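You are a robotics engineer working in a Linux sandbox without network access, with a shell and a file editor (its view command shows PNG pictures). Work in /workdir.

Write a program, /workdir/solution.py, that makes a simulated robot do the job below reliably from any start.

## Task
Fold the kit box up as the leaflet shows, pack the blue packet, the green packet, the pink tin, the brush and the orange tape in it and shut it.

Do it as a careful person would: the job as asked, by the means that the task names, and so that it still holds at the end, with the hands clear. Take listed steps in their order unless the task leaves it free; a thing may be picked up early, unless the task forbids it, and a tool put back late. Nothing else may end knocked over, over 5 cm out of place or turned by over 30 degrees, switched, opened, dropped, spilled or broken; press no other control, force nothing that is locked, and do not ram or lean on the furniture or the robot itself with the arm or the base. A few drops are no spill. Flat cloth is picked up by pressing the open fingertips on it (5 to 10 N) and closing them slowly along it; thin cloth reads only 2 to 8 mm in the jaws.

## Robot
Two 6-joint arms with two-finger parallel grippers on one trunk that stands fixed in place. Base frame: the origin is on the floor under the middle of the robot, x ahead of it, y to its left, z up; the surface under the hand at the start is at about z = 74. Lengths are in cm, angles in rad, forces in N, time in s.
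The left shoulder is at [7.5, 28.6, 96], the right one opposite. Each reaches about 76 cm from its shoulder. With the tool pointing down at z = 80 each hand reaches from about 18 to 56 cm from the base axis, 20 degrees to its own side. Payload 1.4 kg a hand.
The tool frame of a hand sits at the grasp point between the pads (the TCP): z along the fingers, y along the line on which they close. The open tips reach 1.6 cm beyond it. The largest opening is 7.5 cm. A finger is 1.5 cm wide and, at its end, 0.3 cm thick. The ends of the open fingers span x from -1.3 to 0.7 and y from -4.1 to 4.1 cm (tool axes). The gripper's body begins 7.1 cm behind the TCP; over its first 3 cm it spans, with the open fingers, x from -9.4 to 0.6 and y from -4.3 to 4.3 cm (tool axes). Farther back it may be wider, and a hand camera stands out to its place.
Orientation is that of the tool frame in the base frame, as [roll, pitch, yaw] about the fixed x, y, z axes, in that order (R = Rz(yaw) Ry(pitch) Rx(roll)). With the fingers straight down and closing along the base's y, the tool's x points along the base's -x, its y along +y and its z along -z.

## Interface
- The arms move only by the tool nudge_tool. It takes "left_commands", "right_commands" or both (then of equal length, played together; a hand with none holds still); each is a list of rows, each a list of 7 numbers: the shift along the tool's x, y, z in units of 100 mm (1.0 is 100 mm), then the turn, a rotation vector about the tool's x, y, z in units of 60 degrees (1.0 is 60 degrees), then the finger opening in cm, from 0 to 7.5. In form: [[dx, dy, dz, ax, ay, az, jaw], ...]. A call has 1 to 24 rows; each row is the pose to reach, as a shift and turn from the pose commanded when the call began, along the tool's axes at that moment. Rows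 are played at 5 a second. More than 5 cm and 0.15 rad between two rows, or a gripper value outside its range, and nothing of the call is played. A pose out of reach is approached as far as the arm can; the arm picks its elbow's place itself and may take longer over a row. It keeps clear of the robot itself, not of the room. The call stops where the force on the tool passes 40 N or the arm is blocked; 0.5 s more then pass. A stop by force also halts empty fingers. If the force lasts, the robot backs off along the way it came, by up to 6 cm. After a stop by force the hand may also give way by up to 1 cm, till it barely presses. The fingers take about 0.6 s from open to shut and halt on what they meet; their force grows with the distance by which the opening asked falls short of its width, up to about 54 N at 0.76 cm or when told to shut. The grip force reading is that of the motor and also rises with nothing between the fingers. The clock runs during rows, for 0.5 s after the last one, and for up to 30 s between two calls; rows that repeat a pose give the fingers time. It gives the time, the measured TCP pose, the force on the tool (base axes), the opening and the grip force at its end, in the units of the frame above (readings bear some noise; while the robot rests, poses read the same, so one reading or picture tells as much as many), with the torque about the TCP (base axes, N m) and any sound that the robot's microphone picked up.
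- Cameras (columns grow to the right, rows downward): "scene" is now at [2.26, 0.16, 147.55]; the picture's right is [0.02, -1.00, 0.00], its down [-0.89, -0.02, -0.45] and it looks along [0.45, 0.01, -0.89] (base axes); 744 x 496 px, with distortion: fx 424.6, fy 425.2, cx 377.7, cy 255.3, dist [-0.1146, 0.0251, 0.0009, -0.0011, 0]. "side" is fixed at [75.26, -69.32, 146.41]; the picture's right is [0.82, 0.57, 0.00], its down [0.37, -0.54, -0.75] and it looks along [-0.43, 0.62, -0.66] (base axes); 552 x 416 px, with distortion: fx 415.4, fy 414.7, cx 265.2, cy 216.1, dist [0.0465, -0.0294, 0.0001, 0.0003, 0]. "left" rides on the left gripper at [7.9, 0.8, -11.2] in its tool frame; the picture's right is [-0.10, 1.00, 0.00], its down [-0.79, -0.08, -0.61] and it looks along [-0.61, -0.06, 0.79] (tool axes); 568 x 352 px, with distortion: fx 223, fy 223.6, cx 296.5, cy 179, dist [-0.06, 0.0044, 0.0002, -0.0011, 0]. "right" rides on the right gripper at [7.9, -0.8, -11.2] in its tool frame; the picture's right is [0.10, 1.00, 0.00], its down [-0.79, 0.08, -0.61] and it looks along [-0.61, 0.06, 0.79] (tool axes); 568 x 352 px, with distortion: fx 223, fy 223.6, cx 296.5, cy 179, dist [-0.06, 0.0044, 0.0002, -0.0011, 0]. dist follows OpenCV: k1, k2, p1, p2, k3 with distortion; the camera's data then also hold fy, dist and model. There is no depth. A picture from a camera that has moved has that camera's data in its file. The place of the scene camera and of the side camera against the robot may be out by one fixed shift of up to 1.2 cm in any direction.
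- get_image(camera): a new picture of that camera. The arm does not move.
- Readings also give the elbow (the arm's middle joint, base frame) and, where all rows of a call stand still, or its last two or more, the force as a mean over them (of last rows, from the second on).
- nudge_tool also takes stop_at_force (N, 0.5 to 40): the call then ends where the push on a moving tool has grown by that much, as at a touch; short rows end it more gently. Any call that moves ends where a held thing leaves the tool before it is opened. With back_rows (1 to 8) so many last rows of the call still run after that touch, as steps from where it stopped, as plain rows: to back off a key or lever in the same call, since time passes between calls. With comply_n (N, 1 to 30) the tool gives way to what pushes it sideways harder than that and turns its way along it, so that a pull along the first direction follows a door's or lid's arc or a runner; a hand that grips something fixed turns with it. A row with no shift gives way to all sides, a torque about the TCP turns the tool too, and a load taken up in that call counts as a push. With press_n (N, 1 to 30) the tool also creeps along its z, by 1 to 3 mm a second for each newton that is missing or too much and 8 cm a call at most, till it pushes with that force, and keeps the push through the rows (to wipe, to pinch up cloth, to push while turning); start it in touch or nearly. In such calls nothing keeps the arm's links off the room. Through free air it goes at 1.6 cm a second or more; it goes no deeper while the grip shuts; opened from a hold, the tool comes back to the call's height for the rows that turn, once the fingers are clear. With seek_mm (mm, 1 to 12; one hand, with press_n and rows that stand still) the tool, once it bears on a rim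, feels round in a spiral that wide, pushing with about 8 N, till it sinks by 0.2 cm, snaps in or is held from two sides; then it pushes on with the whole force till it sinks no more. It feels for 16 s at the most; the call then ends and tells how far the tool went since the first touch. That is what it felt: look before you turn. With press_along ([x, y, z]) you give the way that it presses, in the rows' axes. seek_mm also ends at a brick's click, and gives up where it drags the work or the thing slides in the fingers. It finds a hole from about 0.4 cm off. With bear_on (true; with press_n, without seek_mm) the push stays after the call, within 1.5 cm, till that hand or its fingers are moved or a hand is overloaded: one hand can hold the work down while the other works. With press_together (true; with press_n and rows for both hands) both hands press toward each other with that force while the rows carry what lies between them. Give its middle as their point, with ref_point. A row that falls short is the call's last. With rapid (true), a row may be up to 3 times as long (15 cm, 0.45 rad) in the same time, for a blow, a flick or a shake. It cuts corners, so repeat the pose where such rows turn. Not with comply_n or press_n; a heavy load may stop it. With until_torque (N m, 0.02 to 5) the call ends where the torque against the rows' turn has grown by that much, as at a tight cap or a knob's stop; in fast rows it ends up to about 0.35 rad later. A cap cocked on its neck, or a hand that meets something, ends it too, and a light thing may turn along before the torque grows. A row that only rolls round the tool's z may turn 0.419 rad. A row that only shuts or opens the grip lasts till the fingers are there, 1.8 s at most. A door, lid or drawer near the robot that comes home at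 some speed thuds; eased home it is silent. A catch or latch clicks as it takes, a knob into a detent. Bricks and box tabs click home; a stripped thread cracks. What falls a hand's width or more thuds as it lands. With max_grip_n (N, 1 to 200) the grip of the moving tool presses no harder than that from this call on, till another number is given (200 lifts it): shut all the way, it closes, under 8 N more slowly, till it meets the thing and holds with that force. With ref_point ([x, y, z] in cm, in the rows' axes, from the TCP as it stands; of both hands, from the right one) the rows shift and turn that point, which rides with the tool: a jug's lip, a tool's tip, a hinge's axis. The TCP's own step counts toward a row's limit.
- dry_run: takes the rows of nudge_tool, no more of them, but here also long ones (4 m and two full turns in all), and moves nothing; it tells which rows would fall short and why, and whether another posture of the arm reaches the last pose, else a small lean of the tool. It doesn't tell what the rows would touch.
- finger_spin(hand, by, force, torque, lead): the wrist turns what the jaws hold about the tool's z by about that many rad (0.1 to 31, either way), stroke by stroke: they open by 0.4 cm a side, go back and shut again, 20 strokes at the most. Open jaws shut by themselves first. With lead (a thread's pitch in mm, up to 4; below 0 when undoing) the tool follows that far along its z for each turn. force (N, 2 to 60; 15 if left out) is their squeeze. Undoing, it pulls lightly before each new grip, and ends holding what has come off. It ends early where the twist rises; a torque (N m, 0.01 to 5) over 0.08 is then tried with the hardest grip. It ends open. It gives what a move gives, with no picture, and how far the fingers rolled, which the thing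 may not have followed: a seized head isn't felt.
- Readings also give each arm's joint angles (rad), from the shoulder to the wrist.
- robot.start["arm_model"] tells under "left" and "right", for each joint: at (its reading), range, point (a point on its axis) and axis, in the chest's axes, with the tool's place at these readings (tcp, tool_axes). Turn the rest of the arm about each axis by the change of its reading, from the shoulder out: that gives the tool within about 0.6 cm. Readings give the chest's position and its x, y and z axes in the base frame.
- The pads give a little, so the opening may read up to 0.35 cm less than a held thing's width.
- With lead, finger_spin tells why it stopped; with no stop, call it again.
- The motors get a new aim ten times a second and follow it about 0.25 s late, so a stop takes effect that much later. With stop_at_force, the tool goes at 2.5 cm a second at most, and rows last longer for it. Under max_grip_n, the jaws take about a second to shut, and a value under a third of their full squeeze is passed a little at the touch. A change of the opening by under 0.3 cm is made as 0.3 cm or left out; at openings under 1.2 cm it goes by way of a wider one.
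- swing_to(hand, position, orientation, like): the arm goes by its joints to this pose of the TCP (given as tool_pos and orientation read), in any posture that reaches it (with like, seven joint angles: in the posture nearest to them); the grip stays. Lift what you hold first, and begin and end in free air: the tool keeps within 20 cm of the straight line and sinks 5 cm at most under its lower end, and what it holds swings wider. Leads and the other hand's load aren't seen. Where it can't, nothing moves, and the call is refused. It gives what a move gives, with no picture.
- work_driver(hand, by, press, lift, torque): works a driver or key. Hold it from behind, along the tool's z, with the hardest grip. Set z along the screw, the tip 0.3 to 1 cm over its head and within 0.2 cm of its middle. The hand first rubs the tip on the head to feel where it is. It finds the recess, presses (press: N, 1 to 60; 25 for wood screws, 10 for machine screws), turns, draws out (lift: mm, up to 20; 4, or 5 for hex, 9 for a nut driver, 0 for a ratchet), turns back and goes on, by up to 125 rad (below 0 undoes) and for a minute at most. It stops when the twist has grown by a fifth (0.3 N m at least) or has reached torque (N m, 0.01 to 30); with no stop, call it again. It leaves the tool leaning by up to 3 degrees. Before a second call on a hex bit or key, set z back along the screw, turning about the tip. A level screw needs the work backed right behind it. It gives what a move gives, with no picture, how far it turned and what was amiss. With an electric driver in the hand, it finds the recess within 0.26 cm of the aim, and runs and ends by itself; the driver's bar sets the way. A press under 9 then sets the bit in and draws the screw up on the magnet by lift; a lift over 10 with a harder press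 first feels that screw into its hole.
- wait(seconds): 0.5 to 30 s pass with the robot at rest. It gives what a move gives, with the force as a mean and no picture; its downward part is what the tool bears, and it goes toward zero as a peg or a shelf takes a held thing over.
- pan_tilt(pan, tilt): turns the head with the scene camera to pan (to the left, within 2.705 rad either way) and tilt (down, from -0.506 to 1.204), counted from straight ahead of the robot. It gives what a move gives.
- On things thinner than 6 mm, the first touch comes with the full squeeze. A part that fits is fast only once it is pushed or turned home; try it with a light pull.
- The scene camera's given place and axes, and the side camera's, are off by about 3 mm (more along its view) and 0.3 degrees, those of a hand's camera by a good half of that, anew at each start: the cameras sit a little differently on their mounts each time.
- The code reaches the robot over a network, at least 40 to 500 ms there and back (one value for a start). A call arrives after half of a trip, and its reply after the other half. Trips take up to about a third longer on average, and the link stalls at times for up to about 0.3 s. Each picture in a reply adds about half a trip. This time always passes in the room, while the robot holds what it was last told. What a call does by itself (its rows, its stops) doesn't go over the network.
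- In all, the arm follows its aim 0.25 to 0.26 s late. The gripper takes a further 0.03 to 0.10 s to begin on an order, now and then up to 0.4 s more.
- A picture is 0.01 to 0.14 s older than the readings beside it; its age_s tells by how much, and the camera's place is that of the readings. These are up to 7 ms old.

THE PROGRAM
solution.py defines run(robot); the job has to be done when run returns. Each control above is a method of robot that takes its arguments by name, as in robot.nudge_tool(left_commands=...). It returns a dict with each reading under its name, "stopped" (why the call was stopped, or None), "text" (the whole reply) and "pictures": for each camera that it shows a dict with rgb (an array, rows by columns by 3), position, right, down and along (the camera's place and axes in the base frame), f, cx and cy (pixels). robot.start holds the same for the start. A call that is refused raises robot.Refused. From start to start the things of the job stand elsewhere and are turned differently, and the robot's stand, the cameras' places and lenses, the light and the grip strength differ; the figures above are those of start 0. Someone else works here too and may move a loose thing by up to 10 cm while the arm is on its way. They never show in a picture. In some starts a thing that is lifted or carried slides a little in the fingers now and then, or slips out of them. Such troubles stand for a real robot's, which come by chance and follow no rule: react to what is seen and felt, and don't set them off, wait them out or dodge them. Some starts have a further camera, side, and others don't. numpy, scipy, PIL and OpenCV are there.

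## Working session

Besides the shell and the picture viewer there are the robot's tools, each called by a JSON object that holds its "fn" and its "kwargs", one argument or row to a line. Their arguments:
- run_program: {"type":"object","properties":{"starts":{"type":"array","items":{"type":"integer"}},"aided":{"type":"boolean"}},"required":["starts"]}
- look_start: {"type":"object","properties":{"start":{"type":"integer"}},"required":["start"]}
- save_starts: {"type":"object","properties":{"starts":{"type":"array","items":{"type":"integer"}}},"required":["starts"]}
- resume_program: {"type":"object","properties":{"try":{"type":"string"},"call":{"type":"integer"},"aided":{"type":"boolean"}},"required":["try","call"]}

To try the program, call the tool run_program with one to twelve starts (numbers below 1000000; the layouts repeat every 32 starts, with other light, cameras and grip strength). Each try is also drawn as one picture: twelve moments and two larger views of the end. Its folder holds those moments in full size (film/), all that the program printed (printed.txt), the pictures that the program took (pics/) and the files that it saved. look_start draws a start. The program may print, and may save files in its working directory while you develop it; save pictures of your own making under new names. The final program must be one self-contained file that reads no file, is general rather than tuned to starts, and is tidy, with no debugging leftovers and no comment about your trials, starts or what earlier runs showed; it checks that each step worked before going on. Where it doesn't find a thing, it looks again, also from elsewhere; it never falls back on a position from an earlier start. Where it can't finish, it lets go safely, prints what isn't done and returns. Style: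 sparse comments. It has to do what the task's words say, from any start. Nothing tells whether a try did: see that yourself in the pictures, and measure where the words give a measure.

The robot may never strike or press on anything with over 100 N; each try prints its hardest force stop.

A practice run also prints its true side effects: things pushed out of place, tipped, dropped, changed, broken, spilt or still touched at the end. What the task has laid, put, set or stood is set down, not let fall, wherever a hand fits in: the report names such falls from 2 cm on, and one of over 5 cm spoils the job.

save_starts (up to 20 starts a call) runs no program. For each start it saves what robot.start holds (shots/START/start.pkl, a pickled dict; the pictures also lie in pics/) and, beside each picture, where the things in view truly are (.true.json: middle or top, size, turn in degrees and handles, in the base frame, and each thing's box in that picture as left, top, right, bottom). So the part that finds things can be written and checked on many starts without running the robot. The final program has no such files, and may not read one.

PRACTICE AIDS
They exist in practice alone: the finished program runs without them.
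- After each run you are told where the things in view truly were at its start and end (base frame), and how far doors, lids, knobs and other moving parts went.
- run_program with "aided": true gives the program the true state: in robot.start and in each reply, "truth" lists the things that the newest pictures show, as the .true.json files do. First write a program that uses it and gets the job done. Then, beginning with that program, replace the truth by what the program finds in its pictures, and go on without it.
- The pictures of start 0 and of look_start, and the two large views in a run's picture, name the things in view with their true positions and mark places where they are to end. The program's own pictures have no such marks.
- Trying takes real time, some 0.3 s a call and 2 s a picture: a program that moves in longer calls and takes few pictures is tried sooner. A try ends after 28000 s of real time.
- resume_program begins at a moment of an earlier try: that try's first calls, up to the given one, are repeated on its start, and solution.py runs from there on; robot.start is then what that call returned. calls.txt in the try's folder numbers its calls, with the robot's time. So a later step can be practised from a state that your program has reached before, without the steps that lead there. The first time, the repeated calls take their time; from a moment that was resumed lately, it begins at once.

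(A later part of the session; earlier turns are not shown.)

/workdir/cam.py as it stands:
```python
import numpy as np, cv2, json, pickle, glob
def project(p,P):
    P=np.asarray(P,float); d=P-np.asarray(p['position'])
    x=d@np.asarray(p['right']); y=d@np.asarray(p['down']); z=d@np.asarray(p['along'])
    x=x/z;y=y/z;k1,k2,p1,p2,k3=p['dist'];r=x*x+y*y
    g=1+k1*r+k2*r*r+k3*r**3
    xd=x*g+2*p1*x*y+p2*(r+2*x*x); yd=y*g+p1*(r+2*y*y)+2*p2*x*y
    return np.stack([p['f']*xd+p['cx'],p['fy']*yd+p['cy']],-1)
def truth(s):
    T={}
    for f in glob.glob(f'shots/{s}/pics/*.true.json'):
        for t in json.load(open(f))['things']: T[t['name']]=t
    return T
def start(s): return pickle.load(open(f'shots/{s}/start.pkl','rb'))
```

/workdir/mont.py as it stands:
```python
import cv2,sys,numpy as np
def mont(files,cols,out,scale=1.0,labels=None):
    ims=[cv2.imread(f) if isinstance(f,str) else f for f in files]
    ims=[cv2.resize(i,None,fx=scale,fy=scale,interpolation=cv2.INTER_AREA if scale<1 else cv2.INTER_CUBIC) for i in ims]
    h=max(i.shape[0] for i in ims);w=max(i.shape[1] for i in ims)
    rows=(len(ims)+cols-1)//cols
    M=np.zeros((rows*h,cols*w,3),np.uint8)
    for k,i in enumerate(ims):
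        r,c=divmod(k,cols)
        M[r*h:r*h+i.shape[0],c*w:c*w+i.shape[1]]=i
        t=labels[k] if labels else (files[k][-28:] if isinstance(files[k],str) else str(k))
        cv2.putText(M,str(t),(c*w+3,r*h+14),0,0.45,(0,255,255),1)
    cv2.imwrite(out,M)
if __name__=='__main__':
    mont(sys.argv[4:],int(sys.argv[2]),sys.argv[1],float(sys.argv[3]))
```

```bash
cd /workdir; cat src/a_base.py box.py src/c_arm.py
```

```text
import numpy as np
import cv2
from scipy.spatial.transform import Rotation

DEG = np.pi / 180
EX, EY, EZ = np.eye(3)
HANDS = ('left', 'right')
TIP = np.array([0.05, 0., 1.6])


class Trouble(Exception):
    """A step that cannot be completed."""


def vec(*a):
    return np.array(a, float)


def unit(v):
    v = np.asarray(v, float)
    return v / np.linalg.norm(v)


def skew(a):
    return np.array([[0, -a[2], a[1]], [a[2], 0, -a[0]], [-a[1], a[0], 0]], float)


def rotv(v):
    return cv2.Rodrigues(np.asarray(v, float))[0]


def logr(R):
    w = vec(R[2, 1] - R[1, 2], R[0, 2] - R[2, 0], R[1, 0] - R[0, 1]) / 2
    s, c = np.sqrt(w @ w), (R[0, 0] + R[1, 1] + R[2, 2] - 1) / 2
    if c < -0.9:
        return Rotation.from_matrix(R).as_rotvec()
    return w * (np.arctan2(s, c) / s if s > 1e-9 else 1.)


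def cross(a, b):
    a, b = np.asarray(a, float), np.asarray(b, float)
    return a[..., [1, 2, 0]] * b[..., [2, 0, 1]] - a[..., [2, 0, 1]] * b[..., [1, 2, 0]]


def frame(z, x):
    z = unit(z)
    x = unit(np.asarray(x, float) - z * (z @ x))
    return np.c_[x, cross(z, x), z]


def wrap(a, period=2 * np.pi):
    return (a + period / 2) % period - period / 2

def mirror(P): return [(-u,v) for u,v in P]
def sym(P): return P+mirror(P)[::-1]
EAR=[(10.5,8.8),(15.05,8.8),(15.05,12.8),(13.9,14.7),(10.5,14.7)]
WING=[(9.7,15.0),(11.6,16.05),(13.1,18.0),(14.05,19.6),(14.05,29.5),(9.7,31.05)]
# name: parent, point on the crease, its axis, outline as the blank lies flat
PANELS={
 'base':(None,None,None,sym([(10.15,-9.15),(10.15,9.15)])),
 'front':('base',(0,-9.15),(-1,0),sym([(10.2,-14.2),(10.2,-9.15)])),
 'top':('front',(0,-14.2),(-1,0),sym([(9.85,-14.9),(9.85,-14.2)])),
 'inner':('top',(0,-14.9),(-1,0),sym([(9.55,-19.82),(9.85,-14.9)])),
 'back':('base',(0,9.15),(1,0),sym([(10.2,9.15),(10.2,14.2)])),
 'lid':('back',(0,14.2),(1,0),sym([(9.7,14.2),(9.7,31.55)])),
 'flap':('lid',(0,31.55),(1,0),sym([(9.4,31.55),(8.15,35.92)])),
}
for _s in (1,-1):
    _m=lambda P:[(_s*u,v) for u,v in P]
    PANELS['side',_s]=('base',(10.15*_s,0),(0,-_s),_m([(10.15,-8.8),(15.2,-8.8),(15.2,8.8),(10.15,8.8)]))
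    PANELS['bear',_s]=(('side',_s),(0,8.8),(1,0),_m(EAR))
    PANELS['fear',_s]=(('side',_s),(0,-8.8),(-1,0),_m([(u,-v) for u,v in EAR]))
    PANELS['wing',_s]=('lid',(9.7*_s,0),(0,-_s),_m(WING))
def frames(ang):
    F={}
    for n,(par,pt,ax,_) in PANELS.items():
        if par is None: F[n]=(np.eye(3),np.zeros(3)); continue
        Q=rotv(np.radians(ang.get(n,0))*np.array([*ax,0.])); c=np.array([*pt,.15]); R,t=F[par]
        F[n]=(R@Q,t+R@(c-Q@c))
    return F

# ---------------------------------------------------------------- arms

JOINTS = [0, 1, 3, 4, 5, 6]
STIFF = vec(80, 80, 80, 10, 10, 10)                      # N m / rad
DRAG, LOAD_DRAG = vec(.42, .42, .36, .11, .115, .115), 0.15
FLEX = vec(.04, .04, .03, .42, .35, .35) * DEG           # rad / N m, beyond the encoders
PLAY = vec(.16, .07, .02, .03, .08, .06) * DEG


class Arm:
    """Kinematics of one arm and a model of its soft joints."""

    def __init__(self, name, start):
        m, chest = start['arm_model'][name], np.array(start['chest position'])
        self.name, self.side = name, 1 if name == 'left' else -1
        self.q0 = np.array(m['at'])[JOINTS]
        self.lo, self.hi = np.array(m['range'])[JOINTS].T
        self.points = np.array(m['point'])[JOINTS] + chest
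        self.axes = np.array([unit(m['axis'][j]) for j in JOINTS])
        self.gens = [(skew(a), skew(a) @ skew(a)) for a in self.axes]
        self.p0 = np.array(m['tcp']) + chest
        self.R0 = Rotation.from_matrix(np.array(m['tool_axes']).T).as_matrix()
        self.offset = np.zeros(6)
        self.read(start)
        self.cmd = self.q.copy()
        self.aim = self.fk(self.q)[:2]
        self.jaw = self.width
        self.rub = np.zeros(6)
        self.force = np.zeros(3)
        self.goal = None

    def fk(self, q):
        R, t = np.eye(3), np.zeros(3)
        P, A = np.empty((6, 3)), np.empty((6, 3))
        d = q - self.q0
        s, c = np.sin(d), 1 - np.cos(d)
        for i, (K, KK) in enumerate(self.gens):
            P[i], A[i] = R @ self.points[i] + t, R @ self.axes[i]
            R = R + R @ (s[i] * K + c[i] * KK)
            t = P[i] - R @ self.points[i]
        return R @ self.p0 + t, R @ self.R0, P, A

    def ik(self, p, R, q, steps=40):
        """Joint angles for a TCP pose, and what is left of the error in cm."""
        q = np.array(q, float)
        for _ in range(steps):
            pc, Rc, P, A = self.fk(q)
            e = np.concatenate([p - pc, 20 * logr(R @ Rc.T)])
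            if e @ e < 1e-5:
                break
            J = np.vstack([cross(A, pc - P).T, 20 * A.T])
            d = np.linalg.solve(J.T @ J + np.eye(6) * min(4., .05 + e @ e), J.T @ e)
            new = np.clip(q + d * min(1., .5 / max(abs(d).max(), 1e-9)), self.lo, self.hi)
            if abs(new - q).max() < 1e-5:
                break
            q = new
        return q, float(np.sqrt(e @ e))

    def read(self, reply):
        p = np.array(reply[self.name + '_tool_pos'])
        R = Rotation.from_euler('xyz', reply[self.name + '_orientation']).as_matrix()
        self.q = self.ik(p, R, np.array(reply[self.name + '_joint angles'])[JOINTS])[0]
        self.width = reply[self.name + '_grip_width']

    def torques(self, q, force, ref=TIP):
        """Joint torques of the arm's weight and of a push by the tool."""
        p, R, P, A = self.fk(q)
        mass = vec(0, 1.2, 1., .45, .35, .6) * 9.8
        at = np.array([P[0], (P[1] + P[2]) / 2, (P[2] + P[3]) / 2, P[4], P[5], p + R @ vec(-4, 0, -8)])
        moment = np.cumsum((mass[:, None] * at)[::-1], 0)[::-1] - np.cumsum(mass[::-1])[::-1, None] * P
        weight = (cross(moment, -EZ) * A).sum(1) / 100
        return weight, cross(A, p + R @ ref - P) @ force / 100

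    def hidden(self, q, force, rub):
        """True joint angles minus read ones."""
        weight, push = self.torques(q, force)
        return self.offset + FLEX * (weight - push) - PLAY * rub

    def true_q(self):
        return self.q + self.hidden(self.q, self.force, self.rub)

    def pose(self, ref=TIP):
        p, R = self.fk(self.true_q())[:2]
        return p + R @ ref, R

    def lag(self):
        """Joint torques that the motors exert beyond the arm's weight."""
        return (self.cmd - self.q) * STIFF

    def felt(self, ref=TIP):
        """The push of the tool, as the joints' deflection shows it."""
        p, R, P, A = self.fk(self.q)
        weight, push = self.torques(self.q, self.force, ref)
        drag = DRAG + LOAD_DRAG * abs(push - weight)
        J = cross(A, p + R @ ref - P) / 100 / drag[:, None]
        return np.linalg.lstsq(J, self.lag() / drag - self.rub, rcond=None)[0]

    def commands(self, track, ref=TIP):
        """Motor aims for a list of (true joint angles, push): deflection and friction are added in."""
        out, last, rub = [], self.q if self.goal is None else self.goal, self.rub
        for theta, force in track:
            weight, push = self.torques(theta, force, ref)
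            q = theta - self.offset - FLEX * (weight - push)
            rub = np.clip(rub + (q - last) / (0.12 * DEG), -1, 1)
            last = q
            drag = DRAG + LOAD_DRAG * abs(push - weight)
            out.append(np.clip(q + PLAY * rub + (push + rub * drag) / STIFF, self.lo + .004, self.hi - .004))
        self.rub, self.goal, self.force = rub, last, np.array(track[-1][1], float)
        return out
```

```bash
cd /workdir; cat src/x_dev.py fit0.py mk.sh mock.py
```

```text
import pickle
np.set_printoptions(precision=2,suppress=True,linewidth=170)
class X:
    def __init__(s,robot):
        s.robot=robot; s.r=robot.start; s.arm={h:Arm(h,s.r) for h in HANDS}; s.T={}; s.upd(s.r); s.D=[]
        s.way={h:(a.true_q(),) for h,a in s.arm.items()}
    def upd(s,r):
        for t in r.get('truth',[]): s.T[t['name']]=t
    def pic(s,*cams):
        for c in cams: r=s.robot.get_image(camera=c); s.upd(r)
        s.last=r
        return r['pictures'][c]
    def ang(s,r=None):
        return {t['name'][8:].replace('left ','l').replace('right ','r'):t['now'] for t in (r or s.r).get('truth',[]) if abs(t.get('now',0))>.5}
    def box(s):
        b=s.T['kit box']; R=rotv([0,0,np.radians(b['yaw'])]); c=np.array([*b['centre'][:2],74.])
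        s.Rb,s.c=R,c
        return (lambda u,v,z: c+R@np.array([u,v,z],float)),R
    def send(s,Q,J,tag='',hold=1,ref=TIP,**kw):
        n=max(len(q) for q in Q.values()); Q2={h:[] for h in Q}; J2={h:[] for h in Q}; last={h:s.arm[h].cmd for h in Q}
        for k in range(n):
            new={h:Q[h][min(k,len(Q[h])-1)] for h in Q}; m=1
            for h in Q:
                (p0,R0),(p1,R1)=s.arm[h].fk(last[h])[:2],s.arm[h].fk(new[h])[:2]
                m=max(m,int(max(np.linalg.norm(p1-p0)/4.5,np.linalg.norm(logr(R0.T@R1))/.135))+1)
            for h in Q:
                for i in range(1,m+1): Q2[h].append(last[h]+(new[h]-last[h])*i/m); J2[h].append(J[h][min(k,len(J[h])-1)])
            last=new
        Q,J=Q2,J2; n=max(len(q) for q in Q.values())+hold
        for i in range(0,n,24):
            args={}
            for h in Q:
                a=s.arm[h]; pc,Rc=a.aim; rows=[]
                for k in range(i,min(n,i+24)):
                    a.cmd=Q[h][min(k,len(Q[h])-1)]; a.jaw=J[h][min(k,len(J[h])-1)]; p,R=a.aim=a.fk(a.cmd)[:2]
                    rows.append([*(Rc.T@(p-pc)/10),*(logr(Rc.T@R)/(np.pi/3)),a.jaw])
                args[h+'_commands']=rows
            t=s.robot.dry_run(**args)['text']
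            if not hasattr(s,'seen'): s.seen=1; print(t)
            if 'short' in t and 'no row' not in t: print('  DRY',t); raise Trouble(t)
            r=s.r=s.robot.nudge_tool(**args,**kw); s.upd(r)
            for a in s.arm.values(): a.read(r)
            extra=[l for l in r['text'].split('\n') if not l.startswith(('left_','right_','clock','chest','head','left joints','right joints'))]
            extra=[l for l in extra if not l.startswith('stops so far')]
            if extra: print('  !',extra)
            if r['stopped']:
                for h in Q:
                    a=s.arm[h]; a.cmd=a.q.copy(); a.aim=a.fk(a.q)[:2]; a.goal=None; a.force=np.zeros(3); s.way[h]=(a.true_q(),)
                break
        if tag is not None:
          for h in Q:
            a=s.arm[h]; p,R=a.pose(ref); Rb=s.Rb
            print(tag,h[0],Rb.T@(p-s.c),'e',Rb.T@(p-a.fk(s.way[h][0])[0]-a.fk(s.way[h][0])[1]@ref),'F',(Rb.T@a.felt(ref)).round(1),'w',a.width,s.ang())
        return r
    def track(s,h,wps,v=3,ref=TIP):
        a=s.arm[h]; th=s.way[h][0]; p0,R0=a.fk(th)[:2]; p0=p0+R0@ref; F0=a.force; j0=a.jaw; T=[];J=[]
        for w in wps:
            p,R,F,j=(list(w)+[None]*3)[:4]; p=p0 if p is None else np.array(p,float); R=R0 if R is None else R; F=F0 if F is None else np.array(F,float); j=j0 if j is None else j
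            d=logr(R0.T@R); n=int(max(np.linalg.norm(p-p0)/v,np.linalg.norm(d)/min(.1,v*.06),np.linalg.norm(F-F0)/2))+1
            for k in range(1,n+1):
                t=k/n; Rk=R0@rotv(d*t); th,e=a.ik(p0+(p-p0)*t-Rk@ref,Rk,th); T.append((th,F0+(F-F0)*t)); J.append(j0+(j-j0)*t)
            if e>.1: print('  ik short',h,round(e,2),th)
            p0,R0,F0,j0=p,R,F,j
        s.way[h]=(th,)
        return a.commands(T,ref),J
    def path(s,h,wps,v=3,ref=TIP,**kw):
        Q,J=s.track(h,wps,v,ref); return s.send({h:Q},{h:J},ref=ref,**kw)
    def go(s,h,p,R=None,F=None,j=None,**kw): return s.path(h,[(p,R,F,j)],**kw)
    def both(s,W,v=3,**kw):
        t={h:s.track(h,W[h],v) for h in W}; return s.send({h:t[h][0] for h in t},{h:t[h][1] for h in t},**kw)
    def calib(s):
        B,Rb=s.box(); rows={h:[] for h in HANDS}; Y={h:[] for h in HANDS}
        for (x,y,z),tilt,roll in (((40,16,90),.2,0),((38,13,86),.3,1.1),((50,14,88),.6,-.9),((36,18,84),0,-.5)):
            W={}
            for h,a in s.arm.items():
                p=vec(x,y*a.side+2,z); rad=unit([x-6,p[1]-30*a.side,0])
                W[h]=[(p,rotv(cross(rad,EZ)*tilt)@rotv(EZ*roll*a.side)@frame(-EZ,-rad),None,3)]
            s.both(W,tag=None)
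            for h,a in s.arm.items():
                p=s.pic(h); Rc,tc=campose(p); pr,Rr,P,A=a.fk(a.q); pt,Rt=a.fk(a.true_q())[:2]; Q=Rt@Rr.T
                Rc,tc=Q@Rc,pt+Q@(tc-pr)
                R,t,n,m,sd,rms=fit_blank(p,Rb.T@Rc,Rb.T@(tc-s.c)); R=Rb@R;t=Rb@t+s.c
                if sd[:3].max()>.3: continue
                J=np.r_[cross(A,tc-P).T,20*A.T]; C=np.zeros((6,6)); C[:3,:3]=Rt; C[3:,3:]=Rt*20
                rows[h].append(np.c_[J,C]); Y[h].append(np.r_[t-tc,20*logr(R@Rc.T)])
        for h,a in s.arm.items():
            A=np.vstack(rows[h]); y=np.concatenate(Y[h]); w=.08/np.r_[np.ones(6)*2*DEG,[.13]*3,[.17*DEG]*3]
            c=np.linalg.solve(A.T@A+np.diag(w**2),A.T@y); a.offset=c[:6]; s.way[h]=(s.way[h][0]+c[:6],)
            print('cal',h,len(rows[h]),c[:6]/DEG,c[6:9],(y-A@c).std().round(2))
    def park(s,h):
        a=s.arm[h]; s.go(h,vec(30,45*a.side,98),frame(-EZ,-unit([24,15*a.side,0])),(0,0,0),tag=None)
    def now(s,n): return s.T['kit box '+n]['now'] if 'kit box '+n in s.T else None
    def resync(s,h):
        a=s.arm[h]; p,R=a.fk(a.q)[:2]; t=s.r['clock']; q=a.q.copy()
        r=s.r=s.robot.swing_to(hand=h,position=list(p),orientation=list(Rotation.from_matrix(R).as_euler('xyz')),like=list(np.insert(a.q,2,0)))
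        a.read(r); a.cmd=q; a.aim=(p,R); a.goal=None; a.force=np.zeros(3); s.way[h]=(a.true_q(),); print('resync',r['clock']-t,(a.q-q)/DEG)
def blank_points():
    P=[];N=[];K=[]
    def add(a,b,kind,step=.6):
        a,b=np.array(a,float),np.array(b,float); L=np.linalg.norm(b-a); n=max(1,int((L-.6)/step)); d=(b-a)/L
        for t in (np.arange(n)+.5)/n*(L-.6)+.3:
            for s in (1,-1):
                p=a+d*t; P.append([s*p[0],p[1],.3]); N.append([s*d[1],-d[0],0]); K.append(kind)
    for line in ([(0,-19.82),(3.8,-19.82)],[(7.6,-19.82),(9.55,-19.82),(9.85,-15.)],[(10.5,-14.7),(13.9,-14.7),(15.05,-12.8),(15.05,-8.8)],[(15.2,-8.8),(15.2,8.8)],[(15.05,8.8),(15.05,12.8),(13.9,14.7),(11.5,14.7)],WING[1:],[(9.4,31.55),(8.15,35.92),(0,35.92)]):
        for a,b in zip(line,line[1:]): add(a,b,0)
    for v,u in ((-9.15,10),(9.15,10),(14.2,9.5),(31.55,9.3),(-14.55,9.7)): add((0,v),(u,v),1)
    add((10.15,-8.5),(10.15,8.5),1); add((9.7,15.5),(9.7,30.5),1)
    add((10.6,8.8),(15,8.8),1); add((10.6,-8.8),(15,-8.8),1)
    return np.array(P),np.array(N),np.array(K)
BP,BN,BK=blank_points()
def proj(p,c):
    z=np.maximum(c[...,2],1e-3); x=c[...,0]/z;y=c[...,1]/z;k1,k2,p1,p2,k3=p['dist'];r=np.minimum(x*x+y*y,4)
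    g=1+k1*r+k2*r*r+k3*r**3
    return np.stack([p['f']*(x*g+2*p1*x*y+p2*(r+2*x*x))+p['cx'],p['fy']*(y*g+p1*(r+2*y*y)+2*p2*x*y)+p['cy']],-1)
def fit_blank(p,Rc,tc,dbg=None):
    """Rc,tc: camera pose in the box frame"""
    rgb=cv2.GaussianBlur(p['rgb'].astype(np.float32),(0,0),.7); H,W=rgb.shape[:2]
    lum=rgb.sum(-1)+10; ch=(rgb[...,0]-rgb[...,1])/lum; L=np.log(lum)
    x=np.zeros(6)
    def cam(x,P): 
        return (P-tc-x[:3])@(rotv(x[3:]/20)@Rc)
    for it,rng in enumerate((14,10,6,4,3,3)):
        c=cam(x,BP); m=proj(p,c); ok=(c[:,2]>3)&(m[:,0]>4)&(m[:,0]<W-5)&(m[:,1]>4)&(m[:,1]<H-5)
        P,N,K,m=BP[ok],BN[ok],BK[ok],m[ok]
        t=proj(p,cam(x,P+.1*np.cross([0,0,1],N)))-m; n=np.c_[t[:,1],-t[:,0]]; n/=np.linalg.norm(n,axis=1)[:,None]
        sc=((proj(p,cam(x,P+.1*N))-m)*n).sum(1)*10; n*=np.sign(sc)[:,None]; sc=abs(sc)
        s=np.arange(-rng-6,rng+6.1,.5); S=(m[:,None]+s[None,:,None]*n[:,None]).astype(np.float32)
        tt=np.c_[n[:,1],-n[:,0]][:,None].astype(np.float32)
        get=lambda im: sum(cv2.remap(im,(S+k*tt)[...,0],(S+k*tt)[...,1],cv2.INTER_LINEAR,borderMode=cv2.BORDER_REPLICATE) for k in (-1.5,0,1.5))/3
        C,Lm=get(ch),get(L); cm=np.median(cv2.remap(L,m[K==1,:1].astype(np.float32),m[K==1,1:].astype(np.float32),1))
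        i=np.arange(12,len(s)-12)
        step=(C[:,i-3]-C[:,i+3])/.08*(Lm[:,i+8]>cm-.8)
        w=np.clip(np.round(sc*.45*2),4,12).astype(int)[:,None]; g=lambda j:np.take_along_axis(Lm,j,1)
        ridge=np.minimum(g(i-w),g(i+w))-Lm[:,i]; ridge=(.5*ridge+.25*(g(i-w)+g(i+w)-2*Lm[:,i]))/.06*(ridge>0)*(ridge<.25)*(Lm[:,i]>cm-.6)
        sco=np.where(K[:,None]==0,step,ridge); j=(sco*np.exp(-.3*(s[i]/rng)**2)).argmax(1).clip(1,len(i)-2); r=np.arange(len(j))
        a,b,c_=sco[r,j-1],sco[r,j],sco[r,j+1]; d=s[i][j]+.5*np.clip(.5*(a-c_)/np.minimum(a-2*b+c_,-1e-6),-1,1)
        good=b>.5; wt=np.where(K==0,1,.6)*good*(sc>2)
        tgt=(m*n).sum(1)+d
        for k in range(4):
            res=lambda x:(proj(p,cam(x,P))*n).sum(1)-tgt
            r0=res(x); Jm=np.array([(res(x+1e-3*e)-r0)/1e-3 for e in np.eye(6)]).T
            w2=wt/(1+(r0/(rng/3 if k<2 else rng/4))**2)**2*1.0
            Hh=Jm.T@(Jm*w2[:,None])*.3+np.eye(6)*1.
            x=x-np.linalg.solve(Hh,Jm.T@(w2*r0)*.3+x*1.)
    inl=(abs(r0)<1.2)&(wt>0)
    if dbg is not None:
        im=cv2.resize(p['rgb'][...,::-1],None,fx=1.5,fy=1.5)
        for (u,v),g in zip(proj(p,cam(x,P)),inl): cv2.circle(im,(int(u*1.5+.75),int(v*1.5+.75)),1,(0,255,0) if g else (0,0,255),-1)
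        dbg.append(im)
    return rotv(x[3:]/20)@Rc,tc+x[:3],inl.sum(),len(inl),np.sqrt(np.diag(np.linalg.inv(Hh))),r0[inl].std()
def campose(p): return Rotation.from_matrix(np.c_[p['right'],p['down'],p['along']]).as_matrix(),np.array(p['position'])
#!/bin/bash
cd /workdir; cat src/a_base.py box.py fit0.py src/c_arm.py src/x_dev.py "$@" > solution.py
"""Kinematic stand-in to catch coding errors and unreachable rows before a real try."""
import sys,runpy,copy,numpy as np,cv2,os
from scipy.spatial.transform import Rotation
from cam import start,truth
G=runpy.run_path('solution.py'); Arm,rotv=G['Arm'],G['rotv']
class Mock:
    class Refused(Exception): pass
    def __init__(s,n):
        s.start=start(n); s.start["truth"]=list(truth(n).values())+[dict(name="kit box %s side"%k,now=20) for k in ("left","right")]; s.a={h:Arm(h,s.start) for h in ('left','right')}; s.n=0
        s.aim={h:a.fk(a.q)[:2] for h,a in s.a.items()}; s.mount={}
        for h,(p,R) in s.aim.items():
            c=s.start['pictures'][h]; s.mount[h]=(R.T@(c['position']-p),R.T@np.c_[c['right'],c['down'],c['along']])
    def reply(s):
        r={k:v for k,v in s.start.items() if k not in('pictures','arm_model')}; r['text']='clock: 0'; r['pictures']={}; s.n+=1
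        for h,a in s.a.items():
            p,R=a.fk(a.q)[:2]; r[h+'_tool_pos']=list(p); r[h+'_orientation']=list(Rotation.from_matrix(R).as_euler('xyz')); r[h+'_joint angles']=list(np.insert(a.q,2,0)); r[h+'_grip_width']=a.jaw
        return r
    def nudge_tool(s,left_commands=None,right_commands=None,**kw):
        for h,rows in (('left',left_commands),('right',right_commands)):
            if rows is None: continue
            assert 1<=len(rows)<=24; p0,R0=s.aim[h]; a=s.a[h]; lp,lR=p0,R0
            for r in np.array(rows):
                p,R=p0+R0@r[:3]*10,R0@rotv(r[3:6]*np.pi/3); assert 0<=r[6]<=7.5
                if np.linalg.norm(p-lp)>5 or np.linalg.norm(G['logr'](lR.T@R))>.15: raise s.Refused('row too long')
                a.q,e=a.ik(p,R,a.q); a.jaw=r[6]; lp,lR=p,R
            s.aim[h]=p,R
        return s.reply()
    def dry_run(s,**k): return dict(text='ok')
    def swing_to(s,hand,position,orientation,like=None):
        s.aim[hand]=np.array(position),Rotation.from_euler("xyz",orientation).as_matrix(); s.a[hand].q=s.a[hand].ik(*s.aim[hand],s.a[hand].q)[0]; return s.reply()
    def wait(s,seconds): return s.reply()
    def pan_tilt(s,pan,tilt): return s.reply()
    def get_image(s,camera):
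        c=dict(s.start['pictures'][camera])
        if camera in s.a:
            p,R=s.a[camera].fk(s.a[camera].q)[:2]; t,Q=s.mount[camera]; c['position']=p+R@t; c['right'],c['down'],c['along']=(R@Q).T
            sc=s.start['pictures']['scene']; H,W=c['rgb'].shape[:2]; u,v=np.meshgrid(np.arange(W),np.arange(H))
            m=cv2.undistortPoints(np.stack([u,v],-1).reshape(-1,1,2).astype(float),np.array([[c['f'],0,c['cx']],[0,c['fy'],c['cy']],[0,0,1]]),np.array(c['dist'],float)).reshape(H,W,2)
            d=np.dstack([m,np.ones((H,W))])@(R@Q).T; P=c['position']+d*((74.3-c['position'][2])/np.minimum(d[...,2],-.01))[...,None]
            from cam import project
            m=project(sc,P).astype(np.float32); c['rgb']=cv2.remap(sc['rgb'],m[...,0],m[...,1],1)
        return dict(pictures={camera:c},truth=s.start['truth'],text='taken',stopped=None)
m=Mock(int(sys.argv[1])); os.makedirs('/tmp/mock',exist_ok=True); os.chdir('/tmp/mock') if 0 else None
G['run'](m); print('calls',m.n)
```

```bash
cd /workdir; cat e8.py; echo ------; cat e13.py; echo -----; cat e15.py; ls start0/pics; cat runs/023_start12/printed.txt | tail -30
```

```text
def run(robot):
    x=X(robot); x.calib(); x.park('left')
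    J=7; d=1.4; L=5.05; G,P,r0=11,13,-5
    B,Rb=x.box(); D=lambda *a:Rb@vec(*a)
    def st(r):
        w=d*np.cos(r*DEG)+np.sqrt(L*L-(d*np.sin(r*DEG))**2); r=r*DEG; R=frame(D(-np.sin(r),0,-np.cos(r)),D(0,-1,0))
        return B(-10.15+d,0,.3)+R@vec(0,w/2,0),R,vec(0,0,-P)
    p,R,F=st(r0)
    x.go('right',p+5*EZ,R,j=J,tag=None); x.path('right',[(p+.7*EZ,),(p,),(None,None,F)],v=.3,tag='land')
    x.arm['right'].jaw=0
    x.go('right',p,R,F,j=0,tag='pinch',max_grip_n=G,hold=3)
    x.path('right',[st(r) for r in (0,10,20)],v=.8,tag='roll')
    x.arm['right'].jaw=7.5; x.go('right',None,None,(0,0,-3),tag='open',hold=2,j=7.5,max_grip_n=200)
    x.go('right',B(-13,0,7),st(5)[1],(0,0,0),tag='off')
    R=frame(D(.7,0,-1),D(0,-1,0))
    x.go('right',B(-17,0,6),R,j=0,tag=None)
    RL=frame(D(.35,-.55,-.8),D(-1,0,0))
    x.go('left',B(2,4,16),RL,j=0,tag=None); x.path('left',[(B(2,4,1),),(B(2,4,.3),),(None,None,(0,0,-12))],v=1)
    x.path('right',[(B(-17,0,1.5),),(B(-16,0,.45),),(B(-14.3,0,.45),)],v=.5,tag='under')
    def arc(a,rho=4.2,f=2.5):
        c,s=np.cos(a*DEG),np.sin(a*DEG); return B(-10.15-rho*c-.45*s,0,.15+rho*s-.45*c),None,D(f*s,0,f*c)
    x.path('right',[arc(15),arc(25),arc(40)],v=.5,tag='a40')
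    x.path('right',[arc(20,f=0),(B(-15.5,0,.6),)],v=.5,tag='back',hold=3)
    x.path('right',[(B(-14.3,0,.6),)]+[arc(a) for a in (25,40,60)],v=.5,tag='a60')
    x.path('right',[arc(40,f=0),arc(15,f=0)],v=.7,tag='back',hold=3)
    for A in (75,90,105,120,135):
        x.path('right',[arc(a) for a in range(30,A+1,15)],v=.7,tag=f'a{A}')
        x.path('right',[arc(a,f=0) for a in range(A,25,-15)],v=1,tag='back',hold=3)
    print(x.ang(robot.wait(seconds=10)))
    x.pic('right','scene','side')
    print(x.ang(robot.wait(seconds=30)))
------
def run(robot):
    x=X(robot); x.calib(); x.park('left')
    B,Rb=x.box(); D=lambda *a:Rb@vec(*a)
    U=-12.3; Z=.3
    RR=frame(D(.3,.45,-.85),D(-1,0,0))
    x.go('right',B(-9,-3,8),RR,j=0,tag=None); x.path('right',[(B(-9,-3,1),),(B(-9,-3,.7),),(None,None,(0,0,-12))],v=1)
    J=3; ref=TIP+vec(0,J/2,0)
    x.go('left',B(U,15.3,9),frame(D(0,-.2,-1),D(-1,0,0)),j=J,tag=None,ref=ref)
    x.path('left',[(B(U,15.3,1),),(B(U,15.3,0),),(None,None,D(0,0,-2))],v=.5,ref=ref,tag='land')
    z0=(Rb.T@(x.arm['left'].pose(ref)[0]-x.c))[2]
    x.path('left',[(B(U,14.6,z0),None,D(0,-3,-2.5)),(None,None,D(0,-5,-1))],v=.2,ref=ref,tag='push')
    def arc(a,N=5,f=1.5):
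        c,s=np.cos(a*DEG),np.sin(a*DEG); return B(U,8.8+5.8*c,z0+5.8*s),None,D(0,-N*c-f*s,f*c-N*s)
    x.path('left',[arc(a) for a in (5,15,30,45,60,70)],v=.5,ref=ref,tag=f'a70')
    x.path('left',[(B(U,14,6.3),None,(0,0,0))],v=.5,ref=ref,tag='rel')
    x.go('left',B(U,16,7),frame(D(0,-.4,-1),D(-1,0,0)),tag=None,ref=ref)
    def arc(a,f=0,rho=4.8):
        c,s=np.cos(a*DEG),np.sin(a*DEG); return B(U,8.8+rho*c+.15*s,z0+.15+rho*s-.15*c),None,D(0,-f*s,f*c)
    x.path('left',[(B(U,16,1.4),),arc(18)],v=.7,ref=ref,tag=None)
    for A in (80,95,110,125,140,155,170):
        x.path('left',[arc(a,1) for a in range(20,A+1,15)],v=1,tag=f'A{A}',ref=ref)
        x.path('left',[arc(a) for a in range(A,19,-15)],v=1.5,tag=None,hold=2,ref=ref); print(x.ang())
    print(x.ang(robot.wait(seconds=20)))
    x.pic('left')
-----
def run(robot):
    x=X(robot); x.calib(); x.park('left'); h='right'; a=x.arm[h]
    L=5.05; V=-4; P=13
    B,Rb=x.box(); D=lambda *a:Rb@vec(*a)
    def st(A,w,j,P=P):
        c,s=np.cos(A*DEG),np.sin(A*DEG); o=vec(10.15+L*c,V,.05+L*s); r=np.arcsin((o[2]-.3-.3*s)/w); R=frame(D(np.sin(r),0,-np.cos(r)),D(0,1,0))
        return B(*o)+R@vec(0,-w/2-2.7,0),R,D(0,0,-P),j
    ref=TIP-vec(0,2.7,0)
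    p,R,F,j=st(0,7,7); p=p+D(.5,0,0)
    x.go(h,p+8*EZ,st(10,7,7)[1],j=7,tag=None,ref=ref); x.path(h,[(p+.7*EZ,R),(p,),(None,None,F)],v=.5,tag='land',ref=ref)
    print((Rb.T@a.pose()[1])[2,:2]/DEG)
    x.send({h:x.track(h,[st(0,6.3,6.1)],1,ref)[0]},{h:[6.1]},tag='pinch',hold=3,ref=ref); print(x.r['right_finger_force'])
    Q=[];J=[]
    for A,j in ((4,6.1),(8,5.75),(13,5.75),(18,5.4),(24,5.4),(30,5.05),(38,5.05),(46,4.7),(50,4.7)):
        q,_=x.track(h,[st(A,j+.2,j)],.9,ref); Q+=q; J+=[j]*len(q)
    x.send({h:Q},{h:J},tag='roll',ref=ref,hold=0); print(len(Q),x.r['right_finger_force'],x.r['right_wrist_torque'])
    a.jaw=7.5; x.go(h,None,None,(0,0,-2),tag='open',hold=2,j=7.5,ref=ref)
    x.go(h,B(8,V,4),None,(0,0,0),tag=None,ref=ref); x.pic(h); B,Rb=x.box(); a0=x.now('right side')
    if a0<10: return
    J=2.5; ref=TIP+vec(0,J/2,0)
    x.go(h,B(16,V,6),frame(D(0,.1,-1),D(0,1,0)),j=J,tag=None,ref=ref)
    RL=frame(D(.55,-.4,-.75),D(-1,0,0))
    x.go('left',B(-1,V+3,12),RL,j=0,tag=None); x.path('left',[(B(-1,V+3,1),),(B(-1,V+3,.5),),(None,None,(0,0,-12))],v=1)
    def arc(A,N=0,f=0):
        c,s=np.cos(A*DEG),np.sin(A*DEG); p=B(10.15+5*c+.15*s,V,5*s-1) if A<=90 else B(10.15+4*c+.15*s,V,4*s-.15*c)
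        return p,None,D(-N*c-f*s,0,f*c-N*s)
    def two(w,v=.6,**k):
        Q,Jw=x.track(h,w,v,ref); F=a.force*[-.4,-.4,0]+[0,0,-12]; b=x.arm['left']; F0=b.force
        QL=b.commands([(x.way['left'][0],F0+(F-F0)*(i+1)/len(Q)) for i in range(len(Q))])
        r=x.send({h:Q,'left':QL},{h:Jw,'left':[0]},ref=ref,tag=None,**k); print(Rb.T@(a.pose(ref)[0]-x.c),(Rb.T@a.felt(ref)).round(1),x.ang(),x.T['kit box']['centre'],x.T['kit box']['yaw'])
        if r['stopped']: raise Trouble
    x.go(h,B(16,V,5*np.sin(a0*DEG)-1),v=1,tag=None,ref=ref)
    two([arc(a0,1),arc(a0,3)])
    for A in (35,50,70,90): two([arc(A-8,3,3),arc(A,3 if A<80 else 0,3)])
    for A in (110,130,150,170): two([arc(A-10,0,3),arc(A,0,3)])
    two([arc(A) for A in (150,130,110,90,75,60)],hold=2)
    print(x.ang(robot.wait(seconds=20)))
    x.pic('left','side')
000_left.json
000_left.png
000_right.json
000_right.png
000_scene.json
000_scene.png
000_side.json
000_side.png
every row is in reach
cal left 4 [ 1.41 -1.91  1.6  -2.72  2.35 -0.13] [-0.08 -0.14 -0.02] 0.07
cal right 4 [-0.45 -0.1  -0.25 -0.07 -0.3   1.91] [ 0.12  0.03 -0.  ] 0.04
land r [ 9.42 -4.17  0.08] e [-0.09 -0.17 -0.2 ] F [ -0.1   0.2 -12.8] w 7.09 {}
[-0.   -2.29]
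pinch r [ 9.38 -4.28  0.06] e [ 0.02 -0.28 -0.22] F [ -0.2   0.4 -13.1] w 6.23 {}
6.0
roll r [ 9.1  -4.2   0.06] e [-0.58 -0.2  -0.29] F [  2.7   1.  -15.7] w 4.64 {}
21 0.1 [0.09, 0.23, -0.04]
open r [10.03 -4.21  1.01] e [ 0.36 -0.21  0.66] F [ 3.8  2.1 -7.3] w 7.49 {}
```

View /workdir/start0/pics/000_scene.png

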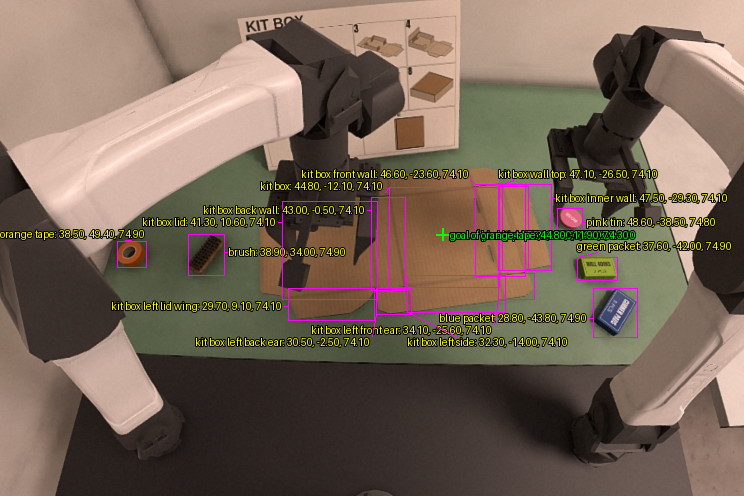

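View /workdir/start0/pics/000_side.png

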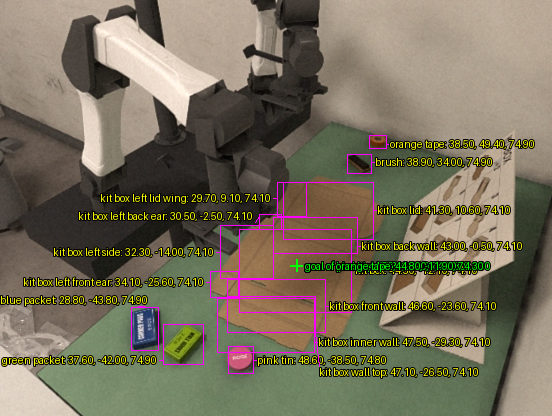

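```bash
cd /workdir; ls -t v | head -40; ls pics | head; ls runs/003_start4/pics | head -30; cat shots/0/pics/000_scene.true.json | head -120
```

```text
a.png
hid.pkl
blank.npy
b.png
000_left.json
000_left.png
000_right.json
000_right.png
000_scene.json
000_scene.png
000_side.json
000_side.png
005_scene.json
005_scene.png
007_scene.json
007_scene.png
009_scene.json
009_scene.png
011_scene.json
011_scene.png
013_scene.json
013_scene.png
014_right.json
014_right.png
{"time_s": 0.0, "things": [{"name": "kit box", "centre": [44.8, -12.1, 74.1], "size": [20.3, 18.3, 0.3], "yaw": 9.0, "tilt": 0, "foot_top_z": [74.0, 74.3], "box": [389, 187, 499, 287]}, {"name": "blue packet", "centre": [28.8, -43.8, 74.9], "size": [8.0, 4.5, 1.8], "yaw": 140.0, "tilt": 0, "foot_top_z": [74.0, 75.8], "box": [593, 288, 637, 337]}, {"name": "kit box inside", "top": [44.8, -11.9, 74.3], "size": [17.6, 14.6], "yaw": 9.0}, {"name": "green packet", "centre": [37.6, -42.0, 74.9], "size": [6.5, 4.0, 1.8], "yaw": -88.0, "tilt": 0, "foot_top_z": [74.0, 75.8], "box": [577, 257, 617, 280]}, {"name": "pink tin", "centre": [48.6, -38.5, 74.8], "size": [4.6, 4.6, 1.7], "yaw": 44.0, "tilt": 0, "foot_top_z": [74.0, 75.7], "box": [557, 208, 582, 231]}, {"name": "brush", "centre": [38.9, 34.0, 74.9], "size": [8.0, 3.0, 1.9], "yaw": 154.0, "tilt": 0, "foot_top_z": [74.0, 75.9], "box": [188, 234, 224, 275]}, {"name": "orange tape", "centre": [38.5, 49.4, 74.9], "size": [5.0, 5.0, 1.8], "yaw": 96.0, "tilt": 0, "foot_top_z": [74.0, 75.8], "box": [117, 241, 146, 267]}, {"name": "kit box left front ear", "centre": [34.1, -25.6, 74.1], "handles": [[35.4, -27.7, 74.1]], "moves": "turns", "axis": [-0.99, -0.15, 0.0], "pivot": [33.6, -22.7, 74.1], "now": -0.0, "shut_open": [90.0, 0.0], "box": [498, 273, 534, 299]}, {"name":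 "kit box inner wall", "centre": [47.5, -29.3, 74.1], "handles": [[47.8, -31.0, 74.1]], "moves": "turns", "axis": [-0.99, -0.15, 0.0], "pivot": [47.1, -26.8, 74.1], "now": -0.0, "shut_open": [90.0, 0.0], "box": [502, 184, 551, 270]}, {"name": "kit box wall top", "centre": [47.1, -26.5, 74.1], "moves": "turns", "axis": [-0.99, -0.15, 0.0], "pivot": [47.0, -26.1, 74.1], "now": -0.0, "shut_open": [90.0, 0.0], "box": [498, 186, 528, 270]}, {"name": "kit box front wall", "centre": [46.6, -23.6, 74.1], "moves": "turns", "axis": [-0.99, -0.15, 0.0], "pivot": [46.2, -21.1, 74.1], "now": -0.0, "shut_open": [90.0, 0.0], "box": [475, 184, 525, 276]}, {"name": "kit box left lid wing", "centre": [29.7, 9.1, 74.1], "handles": [[28.0, 10.1, 74.1]], "moves": "turns", "axis": [-0.15, 0.99, 0.0], "pivot": [31.7, 9.1, 74.1], "now": 0.0, "shut_open": [90.0, 0.0], "box": [288, 288, 374, 320]}, {"name": "kit box left side", "centre": [32.3, -14.0, 74.1], "moves": "turns", "axis": [-0.15, 0.99, 0.0], "pivot": [34.8, -13.6, 74.1], "now": 0.0, "shut_open": [90.0, 0.0], "box": [407, 275, 505, 312]}, {"name": "kit box left back ear", "centre": [30.5, -2.5, 74.1], "handles": [[31.2, -0.1, 74.1]], "moves": "turns", "axis": [0.99, 0.15, 0.0], "pivot": [30.9, -5.3, 74.1], "now": 0.0, "shut_open": [90.0, 0.0], "box": [376, 288, 411, 314]}, {"name": "kit box lid", "centre": [41.3, 10.6, 74.1], "moves": "turns", "axis": [0.99, 0.15, 0.0], "pivot": [42.7, 2.0, 74.1], "now": 0.0, "shut_open": [90.0, 0.0], "box": [282, 201, 377, 299]}, {"name": "kit box back wall", "centre": [43.0, -0.5, 74.1], "moves": "turns", "axis": [0.99, 0.15, 0.0], "pivot": [43.4, -3.0, 74.1], "now": -0.0, "shut_open": [90.0, 0.0], "box": [371, 197, 405, 290]}]}
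```

```bash
cd /workdir; python3 - <<'E'
import cv2,glob
fs=sorted(glob.glob('runs/003_start4/pics/*.png'))
print(fs)
E
python3 mont.py v/a.png 3 0.7 runs/003_start4/pics/0*_scene.png runs/003_start4/pics/014_right.png
```

```text
['runs/003_start4/pics/000_left.png', 'runs/003_start4/pics/000_right.png', 'runs/003_start4/pics/000_scene.png', 'runs/003_start4/pics/000_side.png', 'runs/003_start4/pics/005_scene.png', 'runs/003_start4/pics/007_scene.png', 'runs/003_start4/pics/009_scene.png', 'runs/003_start4/pics/011_scene.png', 'runs/003_start4/pics/013_scene.png', 'runs/003_start4/pics/014_right.png']
```

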